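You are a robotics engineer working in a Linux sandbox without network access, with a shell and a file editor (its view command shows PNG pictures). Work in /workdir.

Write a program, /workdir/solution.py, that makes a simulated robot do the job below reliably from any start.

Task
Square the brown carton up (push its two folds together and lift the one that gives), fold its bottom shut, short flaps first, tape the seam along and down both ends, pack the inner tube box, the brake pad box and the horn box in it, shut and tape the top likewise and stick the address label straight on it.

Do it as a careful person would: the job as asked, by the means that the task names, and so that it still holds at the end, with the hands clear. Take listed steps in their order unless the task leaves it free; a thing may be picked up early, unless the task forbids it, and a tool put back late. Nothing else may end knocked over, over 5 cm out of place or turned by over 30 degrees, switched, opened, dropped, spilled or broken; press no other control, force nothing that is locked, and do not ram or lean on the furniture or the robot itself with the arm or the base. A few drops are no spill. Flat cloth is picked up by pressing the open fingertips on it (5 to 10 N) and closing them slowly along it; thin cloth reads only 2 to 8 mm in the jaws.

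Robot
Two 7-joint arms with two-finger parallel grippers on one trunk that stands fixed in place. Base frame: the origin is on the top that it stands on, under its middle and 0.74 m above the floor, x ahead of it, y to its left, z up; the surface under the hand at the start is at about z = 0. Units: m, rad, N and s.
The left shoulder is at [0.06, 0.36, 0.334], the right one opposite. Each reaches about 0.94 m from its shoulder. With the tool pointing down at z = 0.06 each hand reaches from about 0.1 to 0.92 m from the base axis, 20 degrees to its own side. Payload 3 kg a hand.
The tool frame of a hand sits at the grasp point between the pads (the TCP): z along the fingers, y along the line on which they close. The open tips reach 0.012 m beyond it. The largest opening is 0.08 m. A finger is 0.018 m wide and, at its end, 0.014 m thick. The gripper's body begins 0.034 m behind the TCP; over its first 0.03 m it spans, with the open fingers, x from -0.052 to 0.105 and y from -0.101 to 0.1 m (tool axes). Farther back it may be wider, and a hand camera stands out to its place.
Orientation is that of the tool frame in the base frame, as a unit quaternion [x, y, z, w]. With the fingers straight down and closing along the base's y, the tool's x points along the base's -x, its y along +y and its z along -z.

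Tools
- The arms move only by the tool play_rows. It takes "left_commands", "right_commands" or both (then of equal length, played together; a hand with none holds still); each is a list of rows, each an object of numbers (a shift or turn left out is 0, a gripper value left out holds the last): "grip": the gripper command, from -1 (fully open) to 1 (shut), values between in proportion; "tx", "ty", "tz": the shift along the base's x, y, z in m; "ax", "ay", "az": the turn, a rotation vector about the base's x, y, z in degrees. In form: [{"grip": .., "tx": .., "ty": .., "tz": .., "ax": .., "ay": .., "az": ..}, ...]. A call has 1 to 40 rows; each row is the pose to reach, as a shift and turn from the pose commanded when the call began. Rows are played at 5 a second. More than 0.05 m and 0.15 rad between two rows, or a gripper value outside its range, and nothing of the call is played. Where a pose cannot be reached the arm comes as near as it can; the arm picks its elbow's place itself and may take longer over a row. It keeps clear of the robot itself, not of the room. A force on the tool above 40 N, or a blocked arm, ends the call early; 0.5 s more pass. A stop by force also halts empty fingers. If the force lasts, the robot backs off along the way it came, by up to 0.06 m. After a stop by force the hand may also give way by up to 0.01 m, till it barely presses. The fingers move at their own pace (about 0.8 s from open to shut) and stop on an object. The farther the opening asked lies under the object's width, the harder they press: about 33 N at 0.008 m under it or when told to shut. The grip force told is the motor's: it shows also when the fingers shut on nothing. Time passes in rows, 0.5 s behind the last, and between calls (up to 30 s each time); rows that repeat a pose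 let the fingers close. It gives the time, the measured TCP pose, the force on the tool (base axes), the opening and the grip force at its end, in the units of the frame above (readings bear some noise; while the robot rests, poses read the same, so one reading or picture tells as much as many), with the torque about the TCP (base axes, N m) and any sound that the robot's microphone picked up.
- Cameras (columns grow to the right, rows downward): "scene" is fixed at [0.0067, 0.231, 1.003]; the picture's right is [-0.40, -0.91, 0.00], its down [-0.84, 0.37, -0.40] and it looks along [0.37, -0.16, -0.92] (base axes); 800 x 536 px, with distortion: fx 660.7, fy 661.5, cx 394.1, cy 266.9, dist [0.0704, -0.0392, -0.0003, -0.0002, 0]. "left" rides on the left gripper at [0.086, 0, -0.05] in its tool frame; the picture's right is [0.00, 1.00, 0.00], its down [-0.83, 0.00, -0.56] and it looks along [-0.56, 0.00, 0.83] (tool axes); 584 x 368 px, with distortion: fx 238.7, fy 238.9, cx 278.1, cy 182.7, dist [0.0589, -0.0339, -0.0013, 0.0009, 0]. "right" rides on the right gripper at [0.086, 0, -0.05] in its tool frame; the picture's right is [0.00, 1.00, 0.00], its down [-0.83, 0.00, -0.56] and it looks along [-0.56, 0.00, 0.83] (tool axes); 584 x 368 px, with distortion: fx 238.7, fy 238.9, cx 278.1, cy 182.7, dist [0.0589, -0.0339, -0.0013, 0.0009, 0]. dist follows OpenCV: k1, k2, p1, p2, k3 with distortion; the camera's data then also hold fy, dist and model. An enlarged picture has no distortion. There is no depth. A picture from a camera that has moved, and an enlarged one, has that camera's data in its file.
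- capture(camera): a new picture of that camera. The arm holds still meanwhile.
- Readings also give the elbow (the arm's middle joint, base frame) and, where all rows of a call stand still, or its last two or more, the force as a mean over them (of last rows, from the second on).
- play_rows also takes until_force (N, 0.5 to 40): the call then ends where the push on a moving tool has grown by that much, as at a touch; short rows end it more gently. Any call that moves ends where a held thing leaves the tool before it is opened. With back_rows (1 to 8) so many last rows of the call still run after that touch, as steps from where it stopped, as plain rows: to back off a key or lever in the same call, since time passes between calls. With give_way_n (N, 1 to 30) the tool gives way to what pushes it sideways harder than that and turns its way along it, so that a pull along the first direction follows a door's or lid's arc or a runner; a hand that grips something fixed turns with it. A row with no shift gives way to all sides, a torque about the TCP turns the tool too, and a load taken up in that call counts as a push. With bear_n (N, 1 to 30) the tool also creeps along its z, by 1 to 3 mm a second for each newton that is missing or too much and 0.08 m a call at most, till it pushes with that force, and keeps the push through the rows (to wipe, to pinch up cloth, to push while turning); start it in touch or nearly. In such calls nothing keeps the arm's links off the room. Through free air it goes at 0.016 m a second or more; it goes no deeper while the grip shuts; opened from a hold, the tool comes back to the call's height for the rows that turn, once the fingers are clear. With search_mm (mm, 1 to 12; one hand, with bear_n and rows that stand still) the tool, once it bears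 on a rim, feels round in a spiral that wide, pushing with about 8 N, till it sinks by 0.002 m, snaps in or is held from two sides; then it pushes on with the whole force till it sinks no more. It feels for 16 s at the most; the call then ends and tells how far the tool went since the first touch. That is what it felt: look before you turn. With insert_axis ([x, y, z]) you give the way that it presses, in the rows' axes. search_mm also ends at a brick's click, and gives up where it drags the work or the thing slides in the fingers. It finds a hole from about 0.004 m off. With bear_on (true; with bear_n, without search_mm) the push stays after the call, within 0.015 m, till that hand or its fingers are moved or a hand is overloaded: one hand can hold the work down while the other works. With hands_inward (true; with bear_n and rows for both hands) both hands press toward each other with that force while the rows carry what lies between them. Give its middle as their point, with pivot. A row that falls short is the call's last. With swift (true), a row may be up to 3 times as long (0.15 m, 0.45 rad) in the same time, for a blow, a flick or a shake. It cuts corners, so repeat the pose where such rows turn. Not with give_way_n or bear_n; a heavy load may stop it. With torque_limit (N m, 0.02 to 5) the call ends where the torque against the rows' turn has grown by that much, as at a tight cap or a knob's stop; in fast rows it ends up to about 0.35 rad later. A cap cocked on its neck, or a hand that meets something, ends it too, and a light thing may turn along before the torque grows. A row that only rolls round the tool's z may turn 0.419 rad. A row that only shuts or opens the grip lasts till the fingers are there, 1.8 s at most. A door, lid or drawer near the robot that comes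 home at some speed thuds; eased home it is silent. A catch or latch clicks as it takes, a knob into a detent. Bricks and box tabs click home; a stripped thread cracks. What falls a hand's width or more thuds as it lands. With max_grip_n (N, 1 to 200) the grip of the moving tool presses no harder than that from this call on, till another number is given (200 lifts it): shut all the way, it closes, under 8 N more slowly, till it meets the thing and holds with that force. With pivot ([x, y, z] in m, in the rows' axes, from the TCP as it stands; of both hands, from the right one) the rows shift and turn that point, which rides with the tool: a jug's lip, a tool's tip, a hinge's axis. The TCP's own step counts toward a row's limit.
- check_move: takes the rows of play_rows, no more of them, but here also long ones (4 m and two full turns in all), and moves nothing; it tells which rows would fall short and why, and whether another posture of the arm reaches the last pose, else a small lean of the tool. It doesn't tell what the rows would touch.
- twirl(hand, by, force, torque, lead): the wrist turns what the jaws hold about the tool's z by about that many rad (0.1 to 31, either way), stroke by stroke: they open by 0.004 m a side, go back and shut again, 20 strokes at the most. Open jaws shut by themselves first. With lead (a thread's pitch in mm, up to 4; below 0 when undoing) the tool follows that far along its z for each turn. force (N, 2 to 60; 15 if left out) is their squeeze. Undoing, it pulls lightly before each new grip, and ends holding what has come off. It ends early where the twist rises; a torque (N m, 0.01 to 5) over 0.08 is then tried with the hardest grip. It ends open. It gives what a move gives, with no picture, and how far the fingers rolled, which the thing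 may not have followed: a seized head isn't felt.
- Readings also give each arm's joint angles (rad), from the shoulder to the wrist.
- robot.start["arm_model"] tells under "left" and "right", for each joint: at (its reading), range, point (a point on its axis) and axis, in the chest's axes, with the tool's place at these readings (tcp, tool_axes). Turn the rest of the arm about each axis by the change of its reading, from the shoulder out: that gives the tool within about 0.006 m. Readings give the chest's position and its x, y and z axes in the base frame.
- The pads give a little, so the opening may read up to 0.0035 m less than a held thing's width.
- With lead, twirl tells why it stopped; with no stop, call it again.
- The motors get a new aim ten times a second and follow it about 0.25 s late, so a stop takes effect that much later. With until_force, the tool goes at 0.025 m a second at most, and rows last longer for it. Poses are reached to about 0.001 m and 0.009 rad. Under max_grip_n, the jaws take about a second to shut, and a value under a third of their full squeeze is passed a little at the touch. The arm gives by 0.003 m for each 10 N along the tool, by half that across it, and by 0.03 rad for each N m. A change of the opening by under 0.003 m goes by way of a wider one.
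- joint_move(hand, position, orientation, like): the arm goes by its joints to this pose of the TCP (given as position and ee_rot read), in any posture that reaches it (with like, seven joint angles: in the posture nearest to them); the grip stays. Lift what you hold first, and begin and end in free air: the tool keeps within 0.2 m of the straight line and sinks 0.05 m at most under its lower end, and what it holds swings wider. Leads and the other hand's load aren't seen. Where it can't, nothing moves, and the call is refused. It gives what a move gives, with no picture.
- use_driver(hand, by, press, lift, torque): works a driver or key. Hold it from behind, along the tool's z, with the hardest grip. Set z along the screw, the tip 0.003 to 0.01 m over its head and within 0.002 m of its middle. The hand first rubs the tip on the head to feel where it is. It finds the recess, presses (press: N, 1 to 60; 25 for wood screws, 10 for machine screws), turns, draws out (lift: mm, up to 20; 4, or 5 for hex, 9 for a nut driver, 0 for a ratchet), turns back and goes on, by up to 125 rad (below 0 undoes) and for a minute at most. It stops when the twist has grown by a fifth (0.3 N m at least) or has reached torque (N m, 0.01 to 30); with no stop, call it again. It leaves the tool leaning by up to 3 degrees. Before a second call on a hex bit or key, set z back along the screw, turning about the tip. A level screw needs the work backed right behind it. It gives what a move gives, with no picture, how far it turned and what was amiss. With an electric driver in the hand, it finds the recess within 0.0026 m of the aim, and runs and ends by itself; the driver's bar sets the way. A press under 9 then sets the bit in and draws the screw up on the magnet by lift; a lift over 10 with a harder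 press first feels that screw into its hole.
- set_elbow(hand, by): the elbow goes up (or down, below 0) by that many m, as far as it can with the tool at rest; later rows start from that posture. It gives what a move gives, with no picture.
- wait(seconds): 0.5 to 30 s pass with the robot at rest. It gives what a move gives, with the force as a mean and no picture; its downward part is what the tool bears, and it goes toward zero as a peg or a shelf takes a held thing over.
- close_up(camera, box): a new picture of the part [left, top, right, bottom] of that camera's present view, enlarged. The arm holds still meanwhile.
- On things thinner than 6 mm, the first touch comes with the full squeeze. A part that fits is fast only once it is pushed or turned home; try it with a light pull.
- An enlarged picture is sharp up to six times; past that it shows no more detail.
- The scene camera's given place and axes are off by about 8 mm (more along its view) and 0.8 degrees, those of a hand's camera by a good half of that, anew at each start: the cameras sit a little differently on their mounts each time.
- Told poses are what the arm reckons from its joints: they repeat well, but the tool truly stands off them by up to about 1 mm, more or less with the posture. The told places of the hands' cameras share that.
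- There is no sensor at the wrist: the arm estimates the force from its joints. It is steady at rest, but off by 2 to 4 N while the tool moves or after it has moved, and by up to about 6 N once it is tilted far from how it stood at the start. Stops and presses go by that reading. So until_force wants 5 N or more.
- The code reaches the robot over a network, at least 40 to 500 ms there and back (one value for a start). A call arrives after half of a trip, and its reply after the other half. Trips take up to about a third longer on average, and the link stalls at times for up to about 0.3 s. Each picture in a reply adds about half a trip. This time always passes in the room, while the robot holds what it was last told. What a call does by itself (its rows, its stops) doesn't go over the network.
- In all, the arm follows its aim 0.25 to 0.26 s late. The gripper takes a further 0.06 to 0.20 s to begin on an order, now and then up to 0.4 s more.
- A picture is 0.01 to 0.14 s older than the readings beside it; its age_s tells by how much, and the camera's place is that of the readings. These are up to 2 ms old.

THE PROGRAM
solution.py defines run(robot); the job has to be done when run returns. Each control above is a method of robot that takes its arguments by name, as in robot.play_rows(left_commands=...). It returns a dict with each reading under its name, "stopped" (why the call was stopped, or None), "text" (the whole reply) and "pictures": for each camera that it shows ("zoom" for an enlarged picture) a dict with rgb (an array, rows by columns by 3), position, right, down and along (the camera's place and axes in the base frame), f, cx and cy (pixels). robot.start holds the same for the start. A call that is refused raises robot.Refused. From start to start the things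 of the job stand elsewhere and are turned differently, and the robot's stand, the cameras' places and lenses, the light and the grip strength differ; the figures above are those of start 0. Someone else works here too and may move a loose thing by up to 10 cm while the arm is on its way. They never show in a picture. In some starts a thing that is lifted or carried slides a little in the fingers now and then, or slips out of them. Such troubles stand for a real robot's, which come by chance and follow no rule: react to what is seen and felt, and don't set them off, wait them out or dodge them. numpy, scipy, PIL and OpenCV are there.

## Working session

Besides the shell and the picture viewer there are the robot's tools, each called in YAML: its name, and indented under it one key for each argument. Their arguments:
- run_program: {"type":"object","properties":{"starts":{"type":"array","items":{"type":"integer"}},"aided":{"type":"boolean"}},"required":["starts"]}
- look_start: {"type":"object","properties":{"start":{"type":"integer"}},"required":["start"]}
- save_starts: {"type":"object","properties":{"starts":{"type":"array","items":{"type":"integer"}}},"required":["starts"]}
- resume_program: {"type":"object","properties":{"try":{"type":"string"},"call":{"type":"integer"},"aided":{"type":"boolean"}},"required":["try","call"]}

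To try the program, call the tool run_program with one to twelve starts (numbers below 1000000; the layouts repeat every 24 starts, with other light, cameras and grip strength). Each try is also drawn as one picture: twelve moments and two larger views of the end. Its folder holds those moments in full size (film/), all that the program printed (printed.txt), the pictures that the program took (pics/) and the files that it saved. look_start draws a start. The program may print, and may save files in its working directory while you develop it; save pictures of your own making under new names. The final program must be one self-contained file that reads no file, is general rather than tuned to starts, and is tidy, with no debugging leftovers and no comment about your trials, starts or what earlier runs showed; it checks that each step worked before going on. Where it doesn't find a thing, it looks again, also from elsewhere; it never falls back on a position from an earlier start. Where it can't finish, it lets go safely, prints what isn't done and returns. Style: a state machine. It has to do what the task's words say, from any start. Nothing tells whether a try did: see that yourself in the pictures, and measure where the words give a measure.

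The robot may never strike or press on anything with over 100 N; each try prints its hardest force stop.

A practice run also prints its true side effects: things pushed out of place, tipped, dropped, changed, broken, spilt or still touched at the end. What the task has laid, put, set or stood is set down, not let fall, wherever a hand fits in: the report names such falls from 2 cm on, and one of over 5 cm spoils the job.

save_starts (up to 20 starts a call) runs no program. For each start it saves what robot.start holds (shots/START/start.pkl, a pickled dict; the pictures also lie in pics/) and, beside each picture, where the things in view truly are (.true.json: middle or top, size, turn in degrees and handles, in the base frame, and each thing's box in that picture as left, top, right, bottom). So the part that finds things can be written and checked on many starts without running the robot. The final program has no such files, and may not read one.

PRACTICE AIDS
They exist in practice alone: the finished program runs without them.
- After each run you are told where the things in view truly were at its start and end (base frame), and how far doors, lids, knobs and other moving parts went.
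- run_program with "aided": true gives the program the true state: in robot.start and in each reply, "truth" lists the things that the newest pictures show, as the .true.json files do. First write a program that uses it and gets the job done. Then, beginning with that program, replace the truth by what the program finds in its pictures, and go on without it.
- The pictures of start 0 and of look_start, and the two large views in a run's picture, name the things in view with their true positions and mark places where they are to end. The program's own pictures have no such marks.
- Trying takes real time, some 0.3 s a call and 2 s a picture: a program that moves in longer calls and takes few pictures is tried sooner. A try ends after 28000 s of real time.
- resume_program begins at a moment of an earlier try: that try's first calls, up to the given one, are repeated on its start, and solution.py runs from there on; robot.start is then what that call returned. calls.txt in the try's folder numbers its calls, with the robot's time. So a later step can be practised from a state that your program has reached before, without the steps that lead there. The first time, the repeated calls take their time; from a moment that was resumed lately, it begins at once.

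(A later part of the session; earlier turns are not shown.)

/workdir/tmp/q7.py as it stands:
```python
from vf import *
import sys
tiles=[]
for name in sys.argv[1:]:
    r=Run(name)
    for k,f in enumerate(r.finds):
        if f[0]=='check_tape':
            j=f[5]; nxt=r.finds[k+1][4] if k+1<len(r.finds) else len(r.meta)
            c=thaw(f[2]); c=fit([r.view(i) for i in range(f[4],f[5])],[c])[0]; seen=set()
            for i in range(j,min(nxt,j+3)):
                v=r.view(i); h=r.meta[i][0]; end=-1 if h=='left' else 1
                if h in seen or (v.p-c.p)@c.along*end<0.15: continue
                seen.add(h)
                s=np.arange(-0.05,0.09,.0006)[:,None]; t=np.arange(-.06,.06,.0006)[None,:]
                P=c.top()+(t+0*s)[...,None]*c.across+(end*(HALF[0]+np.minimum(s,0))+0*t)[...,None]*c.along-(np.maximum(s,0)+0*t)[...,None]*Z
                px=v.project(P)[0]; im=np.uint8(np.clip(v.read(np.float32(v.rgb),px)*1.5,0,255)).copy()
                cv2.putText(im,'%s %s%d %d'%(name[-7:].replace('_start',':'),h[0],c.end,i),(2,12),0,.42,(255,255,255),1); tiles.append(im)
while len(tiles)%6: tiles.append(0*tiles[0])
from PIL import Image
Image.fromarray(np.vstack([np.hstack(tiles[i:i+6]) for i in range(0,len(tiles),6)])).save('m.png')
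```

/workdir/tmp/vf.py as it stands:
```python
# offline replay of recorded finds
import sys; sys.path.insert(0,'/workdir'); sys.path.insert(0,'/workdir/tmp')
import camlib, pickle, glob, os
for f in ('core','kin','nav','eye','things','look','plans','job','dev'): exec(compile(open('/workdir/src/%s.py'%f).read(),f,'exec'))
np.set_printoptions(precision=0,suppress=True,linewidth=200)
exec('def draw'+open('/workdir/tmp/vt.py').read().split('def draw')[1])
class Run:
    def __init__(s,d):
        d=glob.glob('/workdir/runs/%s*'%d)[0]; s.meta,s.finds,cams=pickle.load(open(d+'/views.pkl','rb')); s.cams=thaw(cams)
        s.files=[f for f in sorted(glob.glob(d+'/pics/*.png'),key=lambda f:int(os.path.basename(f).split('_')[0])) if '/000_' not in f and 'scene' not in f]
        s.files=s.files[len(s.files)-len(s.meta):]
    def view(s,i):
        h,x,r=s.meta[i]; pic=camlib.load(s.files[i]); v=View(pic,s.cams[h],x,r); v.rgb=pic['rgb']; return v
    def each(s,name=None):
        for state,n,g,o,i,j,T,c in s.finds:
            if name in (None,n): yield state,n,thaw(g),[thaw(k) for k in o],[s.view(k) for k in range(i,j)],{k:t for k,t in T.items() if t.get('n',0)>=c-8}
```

run_program:
  starts: [6,5,7,8,9,10,11,13,14,15,17,18]
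  aided: true

```text
start 6: the program ran to its end; ended at 1447 s after 679 calls; force stops 0; side effects: none; picture: runs/061_start6/film.png
truly, at the start (base frame, m): brown carton middle [0.251, 0.003, 0.002], turned -105.0 degrees; inner tube box middle [0.26, 0.239, 0.025], turned 161.0 degrees; brown carton inside top [0.208, 0.015, 0.084], turned -105.0 degrees; brake pad box middle [0.363, 0.412, 0.015], turned -118.0 degrees; horn box middle [0.228, 0.341, 0.023], turned -3.0 degrees; address label middle [0.378, 0.245, 0.075], turned -90.0 degrees; carton leaflet middle [0.636, -0.12, 0.133], turned -90.0 degrees; label feeder middle [0.404, 0.245, 0.038], turned -90.0 degrees; brown carton left top flap middle [0.345, 0.014, 0.008], turned to 0.0 degrees (shut 90.0, open 0.0); brown carton front top flap middle [0.34, -0.02, 0.002], turned to 0.0 degrees (shut 90.0, open 0.0); brown carton left wall middle [0.261, 0.037, 0.008], turned to 2.0 degrees (shut 90.0, open 0.0)
truly, at the end (base frame, m): brown carton middle [0.184, 0.0, 0.132], turned -87.0 degrees; inner tube box middle [0.57, 0.249, 0.025], turned 0.0 degrees; brown carton inside top [0.265, 0.004, 0.176], turned -87.0 degrees; brake pad box middle [0.363, 0.412, 0.015], turned -118.0 degrees; horn box middle [0.494, 0.4, 0.023], turned 0.0 degrees; address label middle [0.378, 0.245, 0.075], turned -90.0 degrees; brown carton right bottom flap middle [0.27, -0.075, 0.178], turned to 89.9 degrees (shut 90.0, open 0.0); brown carton back bottom flap middle [0.307, 0.0, 0.182], turned to 90.2 degrees (shut 90.0, open 0.0); brown carton front bottom flap middle [0.224, 0.002, 0.182], turned to 90.2 degrees (shut 90.0, open 0.0); brown carton left bottom flap middle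 [0.261, 0.077, 0.178], turned to 89.9 degrees (shut 90.0, open 0.0); brown carton right wall middle [0.271, -0.115, 0.132], turned to 87.9 degrees (shut 90.0, open 0.0); brown carton back wall middle [0.347, 0.002, 0.132], turned to 92.1 degrees (shut 90.0, open 0.0); brown carton left wall middle [0.26, 0.118, 0.132], turned to 87.9 degrees (shut 90.0, open 0.0); brown carton right top flap middle [0.271, -0.115, 0.044], turned to -0.0 degrees (shut 90.0, open 0.0); brown carton back top flap middle [0.347, 0.002, 0.04], turned to 1.0 degrees (shut 90.0, open 0.0); brown carton front top flap middle [0.184, 0.0, 0.04], turned to 0.4 degrees (shut 90.0, open 0.0)
truly, parts that move: brown carton left top flap turns from 90 (shut) to 0 (open) degrees: 0 at the start, 0 to 0 on the way, 0 at the end; brown carton front top flap turns from 90 (shut) to 0 (open) degrees: 0 at the start, 0 to 1.9 on the way, 0.4 at the end; brown carton left wall turns from 90 (shut) to 0 (open) degrees: 2 at the start, 2 to 134.1 on the way, 87.9 at the end; brown carton right top flap turns from 90 (shut) to 0 (open) degrees: -0 at the start, -0 to -0 on the way, -0 at the end; brown carton back top flap turns from 90 (shut) to 0 (open) degrees: 0 at the start, -0.2 to 1.9 on the way, 1 at the end; brown carton right wall turns from 90 (shut) to 0 (open) degrees: 2 at the start, 2 to 134.1 on the way, 87.9 at the end; brown carton back wall turns from 90 (shut) to 0 (open) degrees: 178 at the start, 45.9 to 178 on the way, 92.1 at the end; brown carton back bottom flap turns from 90 (shut) to 0 (open) degrees: 0 at the start, -103 to 90.3 on the way, 90.2 at the end
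check_tape: the tape does not cover the seam and both ends
check_tape: the tape does not cover the seam and both ends
check_tape: the tape does not cover the seam and both ends
check_tape: the tape does not cover the seam and both ends
Not done: the step check_tape and those after it.
END check_tape 674 1447.0

start 5: the program ran to its end; ended at 1474 s after 685 calls; force stops 0; side effects: none; picture: runs/061_start5/film.png
truly, at the start (base frame, m): brown carton middle [0.291, 0.122, 0.002], turned -79.0 degrees; inner tube box middle [0.24, 0.324, 0.025], turned 150.0 degrees; brown carton inside top [0.247, 0.114, 0.084], turned -79.0 degrees; brake pad box middle [0.348, 0.327, 0.015], turned -76.0 degrees; horn box middle [0.428, 0.47, 0.023], turned 77.0 degrees; address label middle [0.441, 0.33, 0.075], turned -98.0 degrees; carton leaflet middle [0.575, -0.06, 0.133], turned -91.0 degrees; brown carton back top flap middle [0.411, -0.017, 0.011], turned to 0.0 degrees (shut 90.0, open 0.0); brown carton front top flap middle [0.38, 0.14, 0.002], turned to 0.0 degrees (shut 90.0, open 0.0); brown carton left top flap middle [0.37, 0.174, 0.008], turned to 0.0 degrees (shut 90.0, open 0.0); brown carton back wall middle [0.322, -0.035, 0.011], turned to 178.0 degrees (shut 90.0, open 0.0); label feeder middle [0.466, 0.326, 0.038], turned -98.0 degrees; brown carton left wall middle [0.284, 0.157, 0.008], turned to 2.0 degrees (shut 90.0, open 0.0); brown carton back bottom flap middle [0.232, -0.052, 0.011], turned to 0.0 degrees (shut 90.0, open 0.0); brown carton front bottom flap middle [0.201, 0.104, 0.002], turned to 0.0 degrees (shut 90.0, open 0.0); brown carton left bottom flap middle [0.198, 0.14, 0.008], turned to 0.0 degrees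 (shut 90.0, open 0.0)
truly, at the end (base frame, m): brown carton middle [0.187, 0.0, 0.132], turned -87.0 degrees; inner tube box middle [0.295, 0.45, 0.025], turned -180.0 degrees; brown carton inside top [0.269, 0.004, 0.176], turned -87.0 degrees; brake pad box middle [0.495, -0.426, 0.015], turned 180.0 degrees; horn box middle [0.428, 0.47, 0.023], turned 77.0 degrees; address label middle [0.441, 0.33, 0.075], turned -98.0 degrees; brown carton right bottom flap middle [0.274, -0.075, 0.178], turned to 89.9 degrees (shut 90.0, open 0.0); brown carton back bottom flap middle [0.31, 0.0, 0.182], turned to 90.2 degrees (shut 90.0, open 0.0); brown carton front bottom flap middle [0.228, 0.002, 0.182], turned to 90.2 degrees (shut 90.0, open 0.0); brown carton left bottom flap middle [0.264, 0.077, 0.178], turned to 89.9 degrees (shut 90.0, open 0.0); brown carton right wall middle [0.274, -0.116, 0.132], turned to 87.7 degrees (shut 90.0, open 0.0); brown carton back wall middle [0.351, 0.001, 0.132], turned to 92.3 degrees (shut 90.0, open 0.0); brown carton left wall middle [0.264, 0.118, 0.132], turned to 87.7 degrees (shut 90.0, open 0.0); brown carton right top flap middle [0.274, -0.116, 0.044], turned to -0.0 degrees (shut 90.0, open 0.0); brown carton back top flap middle [0.35, 0.001, 0.04], turned to 1.1 degrees (shut 90.0, open 0.0); brown carton front top flap middle [0.187, 0.0, 0.04], turned to 0.2 degrees (shut 90.0, open 0.0)
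truly, parts that move: brown carton back top flap turns from 90 (shut) to 0 (open) degrees: 0 at the start, -0.1 to 2.4 on the way, 1.1 at the end; brown carton front top flap turns from 90 (shut) to 0 (open) degrees: 0 at the start, -0.2 to 1.7 on the way, 0.2 at the end; brown carton left top flap turns from 90 (shut) to 0 (open) degrees: 0 at the start, 0 to 0 on the way, -0 at the end; brown carton back wall turns from 90 (shut) to 0 (open) degrees: 178 at the start, 46.2 to 178 on the way, 92.3 at the end; brown carton left wall turns from 90 (shut) to 0 (open) degrees: 2 at the start, 2 to 133.8 on the way, 87.7 at the end; brown carton back bottom flap turns from 90 (shut) to 0 (open) degrees: 0 at the start, -102.7 to 90.3 on the way, 90.2 at the end; brown carton front bottom flap turns from 90 (shut) to 0 (open) degrees: 0 at the start, -103.3 to 90.3 on the way, 90.2 at the end; brown carton left bottom flap turns from 90 (shut) to 0 (open) degrees: 0 at the start, 0 to 123.8 on the way, 89.9 at the end
check_tape: the tape does not cover the seam and both ends
check_tape: the tape does not cover the seam and both ends
check_tape: the tape does not cover the seam and both ends
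check_tape: the tape does not cover the seam and both ends
Not done: the step check_tape and those after it.
END check_tape 679 1474.0

start 7: the program ran to its end; ended at 587 s after 235 calls; force stops 0; side effects: pc horn was dropped, not set down; horn box was let fall 11 cm into its place; picture: runs/061_start7/film.png
truly, at the start (base frame, m): brown carton middle [0.301, 0.015, 0.002], turned -71.0 degrees; inner tube box middle [0.198, 0.25, 0.025], turned 152.0 degrees; brown carton inside top [0.259, 0.0, 0.084], turned -71.0 degrees; brake pad box middle [0.255, 0.413, 0.015], turned 88.0 degrees; horn box middle [0.332, 0.244, 0.023], turned 73.0 degrees; address label middle [0.507, 0.202, 0.075], turned -74.0 degrees; carton leaflet middle [0.625, -0.106, 0.133], turned -84.0 degrees; brown carton back top flap middle [0.439, -0.107, 0.011], turned to 0.0 degrees (shut 90.0, open 0.0); label feeder middle [0.532, 0.209, 0.038], turned -74.0 degrees; brown carton front top flap middle [0.388, 0.044, 0.002], turned to 0.0 degrees (shut 90.0, open 0.0); brown carton left top flap middle [0.373, 0.076, 0.008], turned to 0.0 degrees (shut 90.0, open 0.0); brown carton back wall middle [0.353, -0.137, 0.011], turned to 178.0 degrees (shut 90.0, open 0.0)
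truly, at the end (base frame, m): brown carton middle [0.301, 0.015, 0.002], turned -71.0 degrees; inner tube box middle [0.418, 0.473, 0.025], turned 92.0 degrees; brown carton inside top [0.259, 0.0, 0.084], turned -71.0 degrees; brake pad box middle [0.294, 0.45, 0.015], turned 0.0 degrees; horn box middle [0.455, 0.341, 0.023], turned 96.0 degrees; address label middle [0.507, 0.202, 0.075], turned -74.0 degrees; label feeder middle [0.532, 0.209, 0.038], turned -74.0 degrees; brown carton back wall middle [0.353, -0.137, 0.011], turned to 178.0 degrees (shut 90.0, open 0.0); brown carton back top flap middle [0.439, -0.107, 0.011], turned to 0.0 degrees (shut 90.0, open 0.0); brown carton back bottom flap middle [0.266, -0.166, 0.011], turned to 0.0 degrees (shut 90.0, open 0.0); carton leaflet middle [0.625, -0.106, 0.133], turned -84.0 degrees; brown carton front top flap middle [0.388, 0.044, 0.002], turned to 0.0 degrees (shut 90.0, open 0.0); brown carton left wall middle [0.29, 0.048, 0.008], turned to 2.0 degrees (shut 90.0, open 0.0); brown carton front bottom flap middle [0.215, -0.015, 0.002], turned to 0.0 degrees (shut 90.0, open 0.0); brown carton left top flap middle [0.373, 0.076, 0.008], turned to 0.0 degrees (shut 90.0, open 0.0); brown carton left bottom flap middle [0.207, 0.02, 0.008], turned to 0.0 degrees (shut 90.0, open 0.0)
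truly, parts that move: brown carton back top flap turns from 90 (shut) to 0 (open) degrees: 0 at the start, 0 to 0 on the way, 0 at the end; brown carton front top flap turns from 90 (shut) to 0 (open) degrees: 0 at the start, 0 to 0 on the way, 0 at the end; brown carton left top flap turns from 90 (shut) to 0 (open) degrees: 0 at the start, 0 to 0 on the way, 0 at the end; brown carton back wall turns from 90 (shut) to 0 (open) degrees: 178 at the start, 178 to 178 on the way, 178 at the end; brown carton back bottom flap turns from 90 (shut) to 0 (open) degrees: 0 at the start, 0 to 0 on the way, 0 at the end; brown carton left wall turns from 90 (shut) to 0 (open) degrees: 2 at the start, 2 to 2 on the way, 2 at the end; brown carton front bottom flap turns from 90 (shut) to 0 (open) degrees: 0 at the start, 0 to 0 on the way, 0 at the end; brown carton left bottom flap turns from 90 (shut) to 0 (open) degrees: 0 at the start, 0 to 0 on the way, 0 at the end
make_room: stopped in row 8 (left hand): the force on the tool changed by as muc
make_room: stopped (left hand): the held thing left the tool; the commanded pose
make_room: stopped in row 9 (right hand): the held thing left the tool; the comm
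make_room: stopped (left hand): the held thing left the tool; the commanded pose
Not done: the step make_room and those after it.
END make_room 235 586.3

start 8: the program ran to its end; ended at 2117 s after 959 calls; force stops 0; side effects: none; picture: runs/061_start8/film.png
truly, at the start (base frame, m): brown carton middle [0.249, 0.019, 0.002], turned -67.0 degrees; inner tube box middle [0.426, 0.428, 0.025], turned -132.0 degrees; brown carton inside top [0.208, 0.001, 0.084], turned -67.0 degrees; brake pad box middle [0.339, 0.255, 0.015], turned 108.0 degrees; horn box middle [0.196, 0.266, 0.023], turned 44.0 degrees; address label middle [0.454, 0.256, 0.075], turned -96.0 degrees; carton leaflet middle [0.631, -0.044, 0.133], turned -89.0 degrees; label feeder middle [0.48, 0.254, 0.038], turned -96.0 degrees; brown carton back top flap middle [0.396, -0.092, 0.011], turned to 0.0 degrees (shut 90.0, open 0.0); brown carton front top flap middle [0.333, 0.055, 0.002], turned to 0.0 degrees (shut 90.0, open 0.0); brown carton left top flap middle [0.315, 0.086, 0.008], turned to 0.0 degrees (shut 90.0, open 0.0); brown carton back wall middle [0.312, -0.128, 0.011], turned to 178.0 degrees (shut 90.0, open 0.0); brown carton left wall middle [0.235, 0.051, 0.008], turned to 2.0 degrees (shut 90.0, open 0.0)
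truly, at the end (base frame, m): brown carton middle [0.355, -0.002, 0.052], turned -91.0 degrees; address label middle [0.313, -0.011, 0.105], turned 179.0 degrees; red tape gun middle [0.35, -0.378, 0.029], turned -21.0 degrees
truly, parts that move: brown carton back top flap turns from 90 (shut) to 0 (open) degrees: 0 at the start, -104.9 to 90.3 on the way, 90.2 at the end; brown carton front top flap turns from 90 (shut) to 0 (open) degrees: 0 at the start, -103.4 to 90.3 on the way, 90.2 at the end; brown carton left top flap turns from 90 (shut) to 0 (open) degrees: 0 at the start, -114.6 to 113.2 on the way, 89.9 at the end; brown carton back wall turns from 90 (shut) to 0 (open) degrees: 178 at the start, 46 to 178 on the way, 92.4 at the end; brown carton left wall turns from 90 (shut) to 0 (open) degrees: 2 at the start, 2 to 134 on the way, 87.6 at the end; brown carton back bottom flap turns from 90 (shut) to 0 (open) degrees: 0 at the start, -102.7 to 90.3 on the way, 90 at the end; brown carton front bottom flap turns from 90 (shut) to 0 (open) degrees: 0 at the start, -103.4 to 90.3 on the way, 90 at the end; brown carton left bottom flap turns from 90 (shut) to 0 (open) degrees: 0 at the start, 0 to 122.4 on the way, 89.7 at the end
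pack: the carton seems to have moved
pack: the fingers missed the horn box
fold_long: the long flaps did not close
tape: stopped (right hand): the held thing left the tool; the commanded pose is 
END finish 955 2116.8

start 9: the program ran to its end; ended at 1740 s after 834 calls; force stops 0; side effects: none; picture: runs/061_start9/film.png
truly, at the start (base frame, m): brown carton middle [0.274, 0.002, 0.002], turned -95.0 degrees; inner tube box middle [0.166, 0.228, 0.025], turned -87.0 degrees; brown carton inside top [0.23, 0.006, 0.084], turned -95.0 degrees; brake pad box middle [0.299, 0.239, 0.015], turned -68.0 degrees; horn box middle [0.369, 0.428, 0.023], turned 175.0 degrees; address label middle [0.469, 0.287, 0.075], turned -112.0 degrees; carton leaflet middle [0.593, -0.046, 0.133], turned -89.0 degrees; label feeder middle [0.493, 0.277, 0.038], turned -112.0 degrees; brown carton left top flap middle [0.364, 0.03, 0.008], turned to 0.0 degrees (shut 90.0, open 0.0); brown carton front top flap middle [0.365, -0.006, 0.002], turned to 0.0 degrees (shut 90.0, open 0.0); brown carton back top flap middle [0.352, -0.165, 0.011], turned to 0.0 degrees (shut 90.0, open 0.0); brown carton left wall middle [0.277, 0.037, 0.008], turned to 2.0 degrees (shut 90.0, open 0.0)
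truly, at the end (base frame, m): brown carton middle [0.358, 0.009, 0.052], turned -89.0 degrees; address label middle [0.318, 0.0, 0.105], turned -179.0 degrees; red tape gun middle [0.387, -0.381, 0.029], turned 0.0 degrees
truly, parts that move: brown carton left top flap turns from 90 (shut) to 0 (open) degrees: 0 at the start, -119.8 to 116.8 on the way, 89.9 at the end; brown carton front top flap turns from 90 (shut) to 0 (open) degrees: 0 at the start, -102.3 to 90.3 on the way, 90.2 at the end; brown carton back top flap turns from 90 (shut) to 0 (open) degrees: 0 at the start, -105.2 to 90.3 on the way, 90.2 at the end; brown carton left wall turns from 90 (shut) to 0 (open) degrees: 2 at the start, 2 to 134.1 on the way, 87.7 at the end; brown carton back wall turns from 90 (shut) to 0 (open) degrees: 178 at the start, 45.9 to 178 on the way, 92.3 at the end; brown carton back bottom flap turns from 90 (shut) to 0 (open) degrees: 0 at the start, -103.8 to 90.3 on the way, 90 at the end; brown carton front bottom flap turns from 90 (shut) to 0 (open) degrees: 0 at the start, -103.6 to 90.3 on the way, 90 at the end; brown carton left bottom flap turns from 90 (shut) to 0 (open) degrees: 0 at the start, 0 to 124.3 on the way, 89.7 at the end
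pack: stopped (right hand): the held thing left the tool; the commanded pose is 
tape: stopped in row 2 (right hand): the held thing left the tool; the commanded
END finish 829 1739.5

start 10: the program ran to its end; ended at 1526 s after 676 calls; force stops 0; side effects: none; picture: runs/061_start10/film.png
truly, at the start (base frame, m): brown carton middle [0.275, 0.25, 0.002], turned -75.0 degrees; inner tube box middle [0.397, 0.621, 0.025], turned 35.0 degrees; brown carton inside top [0.232, 0.239, 0.084], turned -75.0 degrees; brake pad box middle [0.128, 0.59, 0.015], turned -128.0 degrees; horn box middle [0.249, 0.434, 0.023], turned -35.0 degrees; address label middle [0.48, 0.462, 0.075], turned -103.0 degrees; carton leaflet middle [0.602, 0.119, 0.133], turned -96.0 degrees; brown carton back top flap middle [0.405, 0.119, 0.011], turned to 0.0 degrees (shut 90.0, open 0.0); brown carton back wall middle [0.317, 0.096, 0.011], turned to 178.0 degrees (shut 90.0, open 0.0); brown carton front top flap middle [0.364, 0.274, 0.002], turned to 0.0 degrees (shut 90.0, open 0.0); red tape gun middle [0.371, -0.185, 0.029], turned 1.0 degrees; brown carton left top flap middle [0.351, 0.307, 0.008], turned to 0.0 degrees (shut 90.0, open 0.0); brown carton right bottom flap middle [0.241, 0.039, 0.005], turned to -0.0 degrees (shut 90.0, open 0.0); brown carton back bottom flap middle [0.228, 0.072, 0.011], turned to 0.0 degrees (shut 90.0, open 0.0); brown carton left wall middle [0.266, 0.284, 0.008], turned to 2.0 degrees (shut 90.0, open 0.0); label feeder middle [0.505, 0.456, 0.038], turned -103.0 degrees
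truly, at the end (base frame, m): brown carton middle [0.358, 0.0, 0.052], turned -90.0 degrees; address label middle [0.317, -0.008, 0.105], turned 180.0 degrees; label feeder middle [0.505, 0.456, 0.038], turned -103.0 degrees
truly, parts that move: brown carton back top flap turns from 90 (shut) to 0 (open) degrees: 0 at the start, -104.8 to 90.3 on the way, 90.2 at the end; brown carton back wall turns from 90 (shut) to 0 (open) degrees: 178 at the start, 46 to 178 on the way, 92.4 at the end; brown carton front top flap turns from 90 (shut) to 0 (open) degrees: 0 at the start, -103.2 to 90.3 on the way, 90.2 at the end; brown carton left top flap turns from 90 (shut) to 0 (open) degrees: 0 at the start, -114.1 to 114 on the way, 89.9 at the end; brown carton right bottom flap turns from 90 (shut) to 0 (open) degrees: -0 at the start, -0 to 122.5 on the way, 89.7 at the end; brown carton back bottom flap turns from 90 (shut) to 0 (open) degrees: 0 at the start, -102.9 to 90.3 on the way, 90 at the end; brown carton left wall turns from 90 (shut) to 0 (open) degrees: 2 at the start, 2 to 134 on the way, 87.6 at the end; brown carton right wall turns from 90 (shut) to 0 (open) degrees: 2 at the start, 2 to 88.9 on the way, 87.6 at the end
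END finish 673 1526.0

start 11: the program ran to its end; ended at 1118 s after 520 calls; force stops 0; side effects: none; picture: runs/061_start11/film.png
truly, at the start (base frame, m): brown carton middle [0.221, 0.217, 0.002], turned -106.0 degrees; inner tube box middle [0.224, 0.443, 0.025], turned -64.0 degrees; brown carton inside top [0.178, 0.229, 0.084], turned -106.0 degrees; brake pad box middle [0.403, 0.58, 0.015], turned -33.0 degrees; horn box middle [0.352, 0.445, 0.023], turned 123.0 degrees; address label middle [0.489, 0.432, 0.075], turned -89.0 degrees; carton leaflet middle [0.585, 0.028, 0.133], turned -101.0 degrees; label feeder middle [0.515, 0.432, 0.038], turned -89.0 degrees; brown carton front top flap middle [0.309, 0.192, 0.002], turned to 0.0 degrees (shut 90.0, open 0.0); brown carton left top flap middle [0.315, 0.227, 0.008], turned to 0.0 degrees (shut 90.0, open 0.0); brown carton back top flap middle [0.266, 0.038, 0.011], turned to 0.0 degrees (shut 90.0, open 0.0); brown carton right top flap middle [0.252, 0.005, 0.005], turned to -0.0 degrees (shut 90.0, open 0.0); brown carton left wall middle [0.231, 0.251, 0.008], turned to 2.0 degrees (shut 90.0, open 0.0); brown carton back wall middle [0.178, 0.063, 0.011], turned to 178.0 degrees (shut 90.0, open 0.0)
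truly, at the end (base frame, m): brown carton middle [0.353, 0.002, 0.052], turned -90.0 degrees; inner tube box middle [0.244, 0.549, 0.025], turned -104.0 degrees; brown carton inside top [0.271, 0.002, 0.008], turned -90.0 degrees; brake pad box middle [0.403, 0.58, 0.015], turned -33.0 degrees; horn box middle [0.352, 0.445, 0.023], turned 123.0 degrees; address label middle [0.489, 0.432, 0.075], turned -89.0 degrees; brown carton right top flap middle [0.271, -0.118, 0.14], turned to 0.0 degrees (shut 90.0, open 0.0); brown carton front top flap middle [0.352, 0.002, 0.144], turned to 1.2 degrees (shut 90.0, open 0.0); brown carton back top flap middle [0.189, -0.005, 0.144], turned to -0.6 degrees (shut 90.0, open 0.0); brown carton left top flap middle [0.271, 0.115, 0.14], turned to 0.0 degrees (shut 90.0, open 0.0); brown carton right wall middle [0.271, -0.119, 0.052], turned to 87.6 degrees (shut 90.0, open 0.0); brown carton back wall middle [0.189, -0.005, 0.052], turned to 92.4 degrees (shut 90.0, open 0.0); brown carton right bottom flap middle [0.269, -0.078, 0.006], turned to 89.9 degrees (shut 90.0, open 0.0); brown carton left wall middle [0.271, 0.115, 0.052], turned to 87.6 degrees (shut 90.0, open 0.0); brown carton front bottom flap middle [0.312, 0.002, 0.002], turned to 90.2 degrees (shut 90.0, open 0.0); label feeder middle [0.515, 0.432, 0.038], turned -89.0 degrees
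truly, parts that move: brown carton front top flap turns from 90 (shut) to 0 (open) degrees: 0 at the start, -0.7 to 1.3 on the way, 1.2 at the end; brown carton left top flap turns from 90 (shut) to 0 (open) degrees: 0 at the start, 0 to 0 on the way, 0 at the end; brown carton back top flap turns from 90 (shut) to 0 (open) degrees: 0 at the start, -1.6 to 2.8 on the way, -0.6 at the end; brown carton right top flap turns from 90 (shut) to 0 (open) degrees: -0 at the start, -0 to -0 on the way, 0 at the end; brown carton left wall turns from 90 (shut) to 0 (open) degrees: 2 at the start, 2 to 134.5 on the way, 87.6 at the end; brown carton back wall turns from 90 (shut) to 0 (open) degrees: 178 at the start, 45.5 to 178 on the way, 92.4 at the end; brown carton right wall turns from 90 (shut) to 0 (open) degrees: 2 at the start, 2 to 134.5 on the way, 87.6 at the end; brown carton right bottom flap turns from 90 (shut) to 0 (open) degrees: -0 at the start, -0 to 123.8 on the way, 89.9 at the end
lay_down: the carton seems to have moved
spread_long: it is out of reach
spread_long: it is out of reach
spread_long: it is out of reach
spread_long: it is out of reach
Not done: the step spread_long and those after it.
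END spread_long 518 1117.7

start 13: the program ran to its end; ended at 1636 s after 742 calls; force stops 0; side effects: none; picture: runs/061_start13/film.png
truly, at the start (base frame, m): brown carton middle [0.288, 0.052, 0.002], turned -99.0 degrees; inner tube box middle [0.258, 0.231, 0.025], turned -3.0 degrees; brown carton inside top [0.244, 0.059, 0.084], turned -99.0 degrees; brake pad box middle [0.284, 0.351, 0.015], turned -73.0 degrees; horn box middle [0.372, 0.224, 0.023], turned -179.0 degrees; address label middle [0.475, 0.26, 0.075], turned -75.0 degrees; carton leaflet middle [0.632, -0.068, 0.133], turned -90.0 degrees; brown carton front top flap middle [0.379, 0.037, 0.002], turned to 0.0 degrees (shut 90.0, open 0.0); brown carton left top flap middle [0.38, 0.072, 0.008], turned to 0.0 degrees (shut 90.0, open 0.0); brown carton back top flap middle [0.353, -0.121, 0.011], turned to 0.0 degrees (shut 90.0, open 0.0); brown carton left wall middle [0.294, 0.086, 0.008], turned to 2.0 degrees (shut 90.0, open 0.0); label feeder middle [0.5, 0.267, 0.038], turned -75.0 degrees; brown carton back wall middle [0.263, -0.106, 0.011], turned to 178.0 degrees (shut 90.0, open 0.0); brown carton left bottom flap middle [0.208, 0.1, 0.008], turned to 0.0 degrees (shut 90.0, open 0.0); brown carton front bottom flap middle [0.198, 0.066, 0.002], turned to 0.0 degrees (shut 90.0, open 0.0); brown carton back bottom flap middle [0.173, -0.092, 0.011], turned to 0.0 degrees (shut 90.0, open 0.0)
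truly, at the end (base frame, m): brown carton middle [0.357, 0.002, 0.052], turned -91.0 degrees; address label middle [0.316, -0.004, 0.105], turned 179.0 degrees
truly, parts that move: brown carton front top flap turns from 90 (shut) to 0 (open) degrees: 0 at the start, -102.9 to 90.3 on the way, 90.2 at the end; brown carton left top flap turns from 90 (shut) to 0 (open) degrees: 0 at the start, -116.3 to 112.7 on the way, 89.9 at the end; brown carton back top flap turns from 90 (shut) to 0 (open) degrees: 0 at the start, -105 to 90.3 on the way, 90.1 at the end; brown carton left wall turns from 90 (shut) to 0 (open) degrees: 2 at the start, 2 to 134.4 on the way, 87.6 at the end; brown carton back wall turns from 90 (shut) to 0 (open) degrees: 178 at the start, 45.6 to 178 on the way, 92.4 at the end; brown carton left bottom flap turns from 90 (shut) to 0 (open) degrees: 0 at the start, 0 to 122.7 on the way, 89.7 at the end; brown carton front bottom flap turns from 90 (shut) to 0 (open) degrees: 0 at the start, -103.7 to 90.3 on the way, 90 at the end; brown carton back bottom flap turns from 90 (shut) to 0 (open) degrees: 0 at the start, -102.9 to 90.3 on the way, 90 at the end
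END finish 737 1635.4

start 14: the program ran to its end; ended at 1419 s after 687 calls; force stops 0; side effects: none; picture: runs/061_start14/film.png
truly, at the start (base frame, m): brown carton middle [0.301, 0.175, 0.002], turned -64.0 degrees; inner tube box middle [0.29, 0.394, 0.025], turned -109.0 degrees; brown carton inside top [0.261, 0.155, 0.084], turned -64.0 degrees; brake pad box middle [0.188, 0.526, 0.015], turned -124.0 degrees; horn box middle [0.375, 0.531, 0.023], turned -36.0 degrees; address label middle [0.504, 0.353, 0.075], turned -89.0 degrees; carton leaflet middle [0.634, 0.029, 0.133], turned -91.0 degrees; label feeder middle [0.53, 0.353, 0.038], turned -89.0 degrees; brown carton back top flap middle [0.453, 0.072, 0.011], turned to 0.0 degrees (shut 90.0, open 0.0); brown carton back wall middle [0.371, 0.031, 0.011], turned to 178.0 degrees (shut 90.0, open 0.0); brown carton left top flap middle [0.364, 0.245, 0.008], turned to 0.0 degrees (shut 90.0, open 0.0); brown carton front top flap middle [0.383, 0.215, 0.002], turned to 0.0 degrees (shut 90.0, open 0.0); brown carton back bottom flap middle [0.29, -0.009, 0.011], turned to 0.0 degrees (shut 90.0, open 0.0)
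truly, at the end (base frame, m): brown carton middle [0.36, 0.003, 0.052], turned -90.0 degrees; address label middle [0.319, -0.008, 0.105], turned 180.0 degrees; label feeder middle [0.53, 0.353, 0.038], turned -89.0 degrees
truly, parts that move: brown carton back top flap turns from 90 (shut) to 0 (open) degrees: 0 at the start, -104.1 to 90.3 on the way, 90.2 at the end; brown carton back wall turns from 90 (shut) to 0 (open) degrees: 178 at the start, 45.7 to 178 on the way, 92.3 at the end; brown carton left top flap turns from 90 (shut) to 0 (open) degrees: 0 at the start, -116.6 to 114.6 on the way, 89.9 at the end; brown carton front top flap turns from 90 (shut) to 0 (open) degrees: 0 at the start, -103.3 to 90.3 on the way, 90.2 at the end; brown carton back bottom flap turns from 90 (shut) to 0 (open) degrees: 0 at the start, -102.7 to 90.3 on the way, 90 at the end; brown carton right bottom flap turns from 90 (shut) to 0 (open) degrees: -0 at the start, -0 to 122.4 on the way, 89.7 at the end; brown carton right wall turns from 90 (shut) to 0 (open) degrees: 2 at the start, 2 to 89.3 on the way, 87.7 at the end; brown carton right top flap turns from 90 (shut) to 0 (open) degrees: -0 at the start, -117.5 to 112.6 on the way, 89.9 at the end
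pack: stopped in row 8 (right hand): the force on the tool changed by as much as
END finish 685 1419.2

start 15: the program ran to its end; ended at 959 s after 485 calls; force stops 0; side effects: none; picture: runs/061_start15/film.png
truly, at the start (base frame, m): brown carton middle [0.258, 0.088, 0.002], turned -107.0 degrees; inner tube box middle [0.245, 0.332, 0.025], turned -42.0 degrees; brown carton inside top [0.215, 0.101, 0.084], turned -107.0 degrees; brake pad box middle [0.288, 0.524, 0.015], turned 43.0 degrees; horn box middle [0.398, 0.324, 0.023], turned -157.0 degrees; address label middle [0.508, 0.294, 0.075], turned -98.0 degrees; carton leaflet middle [0.624, -0.065, 0.133], turned -93.0 degrees; label feeder middle [0.533, 0.29, 0.038], turned -98.0 degrees; brown carton left top flap middle [0.352, 0.095, 0.008], turned to 0.0 degrees (shut 90.0, open 0.0); brown carton front top flap middle [0.345, 0.061, 0.002], turned to 0.0 degrees (shut 90.0, open 0.0); brown carton left wall middle [0.268, 0.121, 0.008], turned to 2.0 degrees (shut 90.0, open 0.0); brown carton back top flap middle [0.297, -0.092, 0.011], turned to 0.0 degrees (shut 90.0, open 0.0)
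truly, at the end (base frame, m): brown carton middle [0.198, -0.004, 0.132], turned -94.0 degrees; inner tube box middle [0.32, 0.426, 0.025], turned 45.0 degrees; brown carton inside top [0.279, -0.01, 0.176], turned -94.0 degrees; brake pad box middle [0.288, 0.524, 0.015], turned 43.0 degrees; horn box middle [0.398, 0.324, 0.023], turned -157.0 degrees; address label middle [0.508, 0.294, 0.075], turned -98.0 degrees; red tape gun middle [0.362, -0.357, 0.029], turned 8.0 degrees; brown carton right top flap middle [0.27, -0.127, 0.044], turned to 0.0 degrees (shut 90.0, open 0.0); brown carton right bottom flap middle [0.274, -0.086, 0.18], turned to 87.0 degrees (shut 90.0, open 0.0); brown carton back wall middle [0.361, -0.016, 0.132], turned to 90.1 degrees (shut 90.0, open 0.0); brown carton back top flap middle [0.36, -0.016, 0.04], turned to 1.6 degrees (shut 90.0, open 0.0); brown carton back bottom flap middle [0.331, -0.014, 0.209], turned to 48.3 degrees (shut 90.0, open 0.0); brown carton front bottom flap middle [0.228, -0.006, 0.209], turned to 48.1 degrees (shut 90.0, open 0.0); brown carton front top flap middle [0.198, -0.004, 0.04], turned to 0.2 degrees (shut 90.0, open 0.0); carton leaflet middle [0.624, -0.065, 0.133], turned -93.0 degrees
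truly, parts that move: brown carton left top flap turns from 90 (shut) to 0 (open) degrees: 0 at the start, 0 to 0 on the way, 0 at the end; brown carton front top flap turns from 90 (shut) to 0 (open) degrees: 0 at the start, -0.1 to 2.7 on the way, 0.2 at the end; brown carton left wall turns from 90 (shut) to 0 (open) degrees: 2 at the start, 2 to 134.1 on the way, 89.9 at the end; brown carton back top flap turns from 90 (shut) to 0 (open) degrees: 0 at the start, 0 to 2.5 on the way, 1.6 at the end; brown carton back wall turns from 90 (shut) to 0 (open) degrees: 178 at the start, 45.9 to 178 on the way, 90.1 at the end; brown carton back bottom flap turns from 90 (shut) to 0 (open) degrees: 0 at the start, -102.3 to 90.3 on the way, 48.3 at the end; brown carton front bottom flap turns from 90 (shut) to 0 (open) degrees: 0 at the start, -103 to 90.3 on the way, 48.1 at the end; brown carton left bottom flap turns from 90 (shut) to 0 (open) degrees: 0 at the start, 0 to 123.9 on the way, 87 at the end
tape: the gun has turned in the fingers
tape: the gun has turned in the fingers
tape: the tape did not take hold
tape: the gun has turned in the fingers
Not done: the step tape and those after it.
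END tape 485 959.3

start 17: the program ran to its end; ended at 1627 s after 835 calls; force stops 0; side effects: none; picture: runs/061_start17/film.png
truly, at the start (base frame, m): brown carton middle [0.285, 0.199, 0.002], turned -68.0 degrees; inner tube box middle [0.247, 0.641, 0.025], turned -137.0 degrees; brown carton inside top [0.244, 0.182, 0.084], turned -68.0 degrees; brake pad box middle [0.459, 0.622, 0.015], turned -22.0 degrees; horn box middle [0.297, 0.434, 0.023], turned 50.0 degrees; address label middle [0.425, 0.451, 0.075], turned -105.0 degrees; label feeder middle [0.45, 0.445, 0.038], turned -105.0 degrees; carton leaflet middle [0.629, 0.132, 0.133], turned -88.0 degrees; brown carton back top flap middle [0.431, 0.086, 0.011], turned to 0.0 degrees (shut 90.0, open 0.0); brown carton back wall middle [0.346, 0.051, 0.011], turned to 178.0 degrees (shut 90.0, open 0.0); brown carton left top flap middle [0.353, 0.265, 0.008], turned to 0.0 degrees (shut 90.0, open 0.0); red tape gun middle [0.337, -0.175, 0.029], turned -19.0 degrees; brown carton back bottom flap middle [0.262, 0.016, 0.011], turned to 0.0 degrees (shut 90.0, open 0.0); brown carton front top flap middle [0.37, 0.234, 0.002], turned to 0.0 degrees (shut 90.0, open 0.0); brown carton left wall middle [0.272, 0.231, 0.008], turned to 2.0 degrees (shut 90.0, open 0.0)
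truly, at the end (base frame, m): brown carton middle [0.355, -0.004, 0.052], turned -91.0 degrees; inner tube box middle [0.283, 0.066, 0.032], turned 171.0 degrees; brake pad box middle [0.277, -0.012, 0.019], turned 179.0 degrees; horn box middle [0.263, -0.071, 0.03], turned -179.0 degrees; address label middle [0.425, 0.451, 0.075], turned -105.0 degrees; brown carton front top flap middle [0.325, -0.004, 0.13], turned to 48.3 degrees (shut 90.0, open 0.0); brown carton back top flap middle [0.222, -0.009, 0.13], turned to 47.7 degrees (shut 90.0, open 0.0); brown carton right top flap middle [0.271, -0.083, 0.1], turned to 88.7 degrees (shut 90.0, open 0.0); brown carton left top flap middle [0.276, 0.07, 0.1], turned to 88.7 degrees (shut 90.0, open 0.0); brown carton right wall middle [0.272, -0.123, 0.052], turned to 87.6 degrees (shut 90.0, open 0.0); brown carton back wall middle [0.192, -0.008, 0.052], turned to 92.4 degrees (shut 90.0, open 0.0); brown carton right bottom flap middle [0.271, -0.083, 0.005], turned to 89.7 degrees (shut 90.0, open 0.0); brown carton left wall middle [0.275, 0.111, 0.052], turned to 87.6 degrees (shut 90.0, open 0.0); brown carton front bottom flap middle [0.314, -0.004, 0.002], turned to 90.0 degrees (shut 90.0, open 0.0); brown carton back bottom flap middle [0.232, -0.009, 0.002], turned to 90.0 degrees (shut 90.0, open 0.0); label feeder middle [0.45, 0.445, 0.038], turned -105.0 degrees
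truly, parts that move: brown carton back top flap turns from 90 (shut) to 0 (open) degrees: 0 at the start, -104.8 to 90.3 on the way, 47.7 at the end; brown carton back wall turns from 90 (shut) to 0 (open) degrees: 178 at the start, 46.1 to 178 on the way, 92.4 at the end; brown carton left top flap turns from 90 (shut) to 0 (open) degrees: 0 at the start, -114.5 to 113 on the way, 88.7 at the end; brown carton back bottom flap turns from 90 (shut) to 0 (open) degrees: 0 at the start, -103.1 to 90.3 on the way, 90 at the end; brown carton front top flap turns from 90 (shut) to 0 (open) degrees: 0 at the start, -103.2 to 90.3 on the way, 48.3 at the end; brown carton left wall turns from 90 (shut) to 0 (open) degrees: 2 at the start, 2 to 133.9 on the way, 87.6 at the end; brown carton right wall turns from 90 (shut) to 0 (open) degrees: 2 at the start, 2 to 88.6 on the way, 87.6 at the end; brown carton right bottom flap turns from 90 (shut) to 0 (open) degrees: -0 at the start, -0 to 121.7 on the way, 89.7 at the end
fold_long: the long flaps did not close
tape: the gun has slipped out
fold_long: the gun is not to be seen
fold_long: the gun is not to be seen
fold_long: the gun is not to be seen
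Not done: the step fold_long and those after it.
END fold_long 831 1626.9

start 18: the program ran to its end; ended at 1510 s after 712 calls; force stops 0; side effects: none; picture: runs/061_start18/film.png
truly, at the start (base frame, m): brown carton middle [0.35, 0.221, 0.002], turned -104.0 degrees; inner tube box middle [0.276, 0.479, 0.025], turned 73.0 degrees; brown carton inside top [0.307, 0.231, 0.084], turned -104.0 degrees; brake pad box middle [0.246, 0.62, 0.015], turned 160.0 degrees; horn box middle [0.371, 0.595, 0.023], turned -92.0 degrees; address label middle [0.476, 0.461, 0.075], turned -96.0 degrees; carton leaflet middle [0.623, 0.045, 0.133], turned -92.0 degrees; brown carton back top flap middle [0.401, 0.044, 0.011], turned to 0.0 degrees (shut 90.0, open 0.0); brown carton front top flap middle [0.439, 0.199, 0.002], turned to 0.0 degrees (shut 90.0, open 0.0); brown carton left top flap middle [0.443, 0.234, 0.008], turned to 0.0 degrees (shut 90.0, open 0.0); brown carton back wall middle [0.312, 0.065, 0.011], turned to 178.0 degrees (shut 90.0, open 0.0); brown carton left wall middle [0.359, 0.255, 0.008], turned to 2.0 degrees (shut 90.0, open 0.0)
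truly, at the end (base frame, m): brown carton middle [0.371, 0.09, 0.052], turned -90.0 degrees; address label middle [0.331, 0.083, 0.105], turned 180.0 degrees; label feeder middle [0.502, 0.458, 0.038], turned -96.0 degrees
truly, parts that move: brown carton back top flap turns from 90 (shut) to 0 (open) degrees: 0 at the start, -104 to 90.3 on the way, 90.1 at the end; brown carton front top flap turns from 90 (shut) to 0 (open) degrees: 0 at the start, -103.4 to 90.3 on the way, 90.2 at the end; brown carton left top flap turns from 90 (shut) to 0 (open) degrees: 0 at the start, -117.2 to 114.2 on the way, 89.9 at the end; brown carton back wall turns from 90 (shut) to 0 (open) degrees: 178 at the start, 46 to 178 on the way, 92.3 at the end; brown carton left wall turns from 90 (shut) to 0 (open) degrees: 2 at the start, 2 to 134 on the way, 87.7 at the end; brown carton right top flap turns from 90 (shut) to 0 (open) degrees: -0 at the start, -116.8 to 114 on the way, 89.9 at the end; brown carton right wall turns from 90 (shut) to 0 (open) degrees: 2 at the start, 2 to 88.5 on the way, 87.7 at the end; brown carton back bottom flap turns from 90 (shut) to 0 (open) degrees: 0 at the start, -103 to 90.3 on the way, 90 at the end
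END finish 711 1509.6
```

```bash
cd /workdir; grep -E "^[0-9]+ tape" runs/061_start15/log.txt | cut -c1-250; grep -E "^[0-9]+ tape" runs/061_start{5,6}/log.txt | cut -c14-200 | head -3; tail -8 runs/061_start17/log.txt | cut -c1-220; grep -E "spread_long|stand_up" runs/061_start11/log.txt | cut -c1-200 | tail -7;  cd tmp; python3 q7.py 061_start5 061_start6 061_start9 061_start10
```

```text
215 tape: gun err(-2.8,0.8,-0) m0.86 [#0 15 |r joints 19@3/9 at gun roll 5] r-gun w22.0 hw20.7(x2.8 z-0.1 a0.1) hw77.8(x-5.9 z-0.7 a30.9) [#0 25] hw48.4(x-5.9 z-1.4 a30.7) [#0 25] hw7.8(x-5.5 z-0.9 a31.5)
286 tape: gun err(-2.2,0.4,-0) m0.88 [#0 15 |r joints 18@3/9 at gun roll 5] r-gun w22.0 hw20.4(x3.0 z-0.3 a0.1) hw77.4(x-6.3 z-2.0 a32.0) [#0 25] hw28.9(x-6.0 z-1.8 a32.1) [#0 25] hw10.5(x-6.6 z-2.0 a32.2)
357 tape: gun err(-2.6,0.2,-0) m0.88 [#0 15 |r joints 18@3/9 at gun roll 5] r-gun w22.0 hw20.6(x2.4 z-0.1 a0.3) hw77.8(x-6.6 z-1.5 a31.2) [#0 25] hw28.2(x-6.0 z-1.6 a31.5) [#0 25] hw38.9(x-6.3 z-1.2 a31.2) [#0 25] hw37.2(x-6.6 z-1.3 a31.5)
437 tape: gun err(-2.7,-0.2,1) m0.88 [#0 15 |r joints 19@3/9 at gun roll 5] r-gun w22.0 hw20.5(x2.8 z0.1 a0.1) hw77.5(x-6.1 z-1.2 a30.2) [#0 25] hw44.1(x-5.6 z-1.0 a31.1) [#0 25] hw28.4(x-5.9 z-1.0 a31.0) [#0 25] hw13.2(x-5.7 z-1.4 a30.6)
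t5/log.txt:269 tape: gun err(-1.8,-0.8,-0) m0.90 [#0 14 |r joints 14@3/9 at gun roll 5] r-gun w22.0 hw20.9(x1.0 z0.1 a-0.2) hw20.9(x1.2 z0.3 a0.4) [#0 25] hw21.1(x1.2 z0.7 a0.9) [#1 25] p
t5/log.txt:379 tape: gun err(-0.9,-1.1,-0) m0.89 [#0 15 |r joints 15@3/9 at gun roll 5] r-gun w22.0 hw20.9(x1.3 z0.4 a-0.2) hw20.9(x1.1 z0.3 a-0.1) [#0 25] hw20.9(x1.0 z-0.0 a0.7) [#1 25]
t5/log.txt:486 tape: gun err(-1.9,-1.1,1) m0.90 [#0 15 |r joints 15@3/9 at gun roll 5] r-gun w22.0 hw20.8(x1.9 z-0.4 a0.0) hw20.9(x1.1 z-0.5 a0.7) [#0 25] hw21.0(x1.4 z-0.2 a1.0) [#1 25] 
 (274,-6,-1 a88 m0.88) err(0.8,-0.1,0.7,0.0 a-0) fl[91 93 87 50]/[89 48 89 48] (274,-6,-1 a88 m0.88) err(0.9,-0.2,0.7,0.1 a0) fl[92 93 86 50]/[89 48 89 48]
681 fold_long:
fold_long: the gun is not to be seen
 (274,-6,-1 a88 m0.88) err(0.6,-0.3,0.7,-0.0 a0) fl[93 93 86 50]/[89 48 89 48]
757 fold_long:
fold_long: the gun is not to be seen
Not done: the step fold_long and those after it.
 (274,-6,-1 a88 m0.88) err(0.7,-0.4,0.7,-0.0 a-0) fl[94 93 86 50]/[89 48 89 48]
463 spread_long: [#8 -25 apart -16 arms -19 |l self 26@0/15 |r pole -0@9/15]
spread_long: it is out of reach
481 spread_long: [#6 -30 apart -20 arms -24 |l self 27@0/15 |r pole -8@9/15]
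spread_long: it is out of reach
500 spread_long: [#6 -25 apart -17 arms -22 |l self 27@0/15 |r pole -8@9/15]
spread_long: it is out of reach
Not done: the step spread_long and those after it.
```

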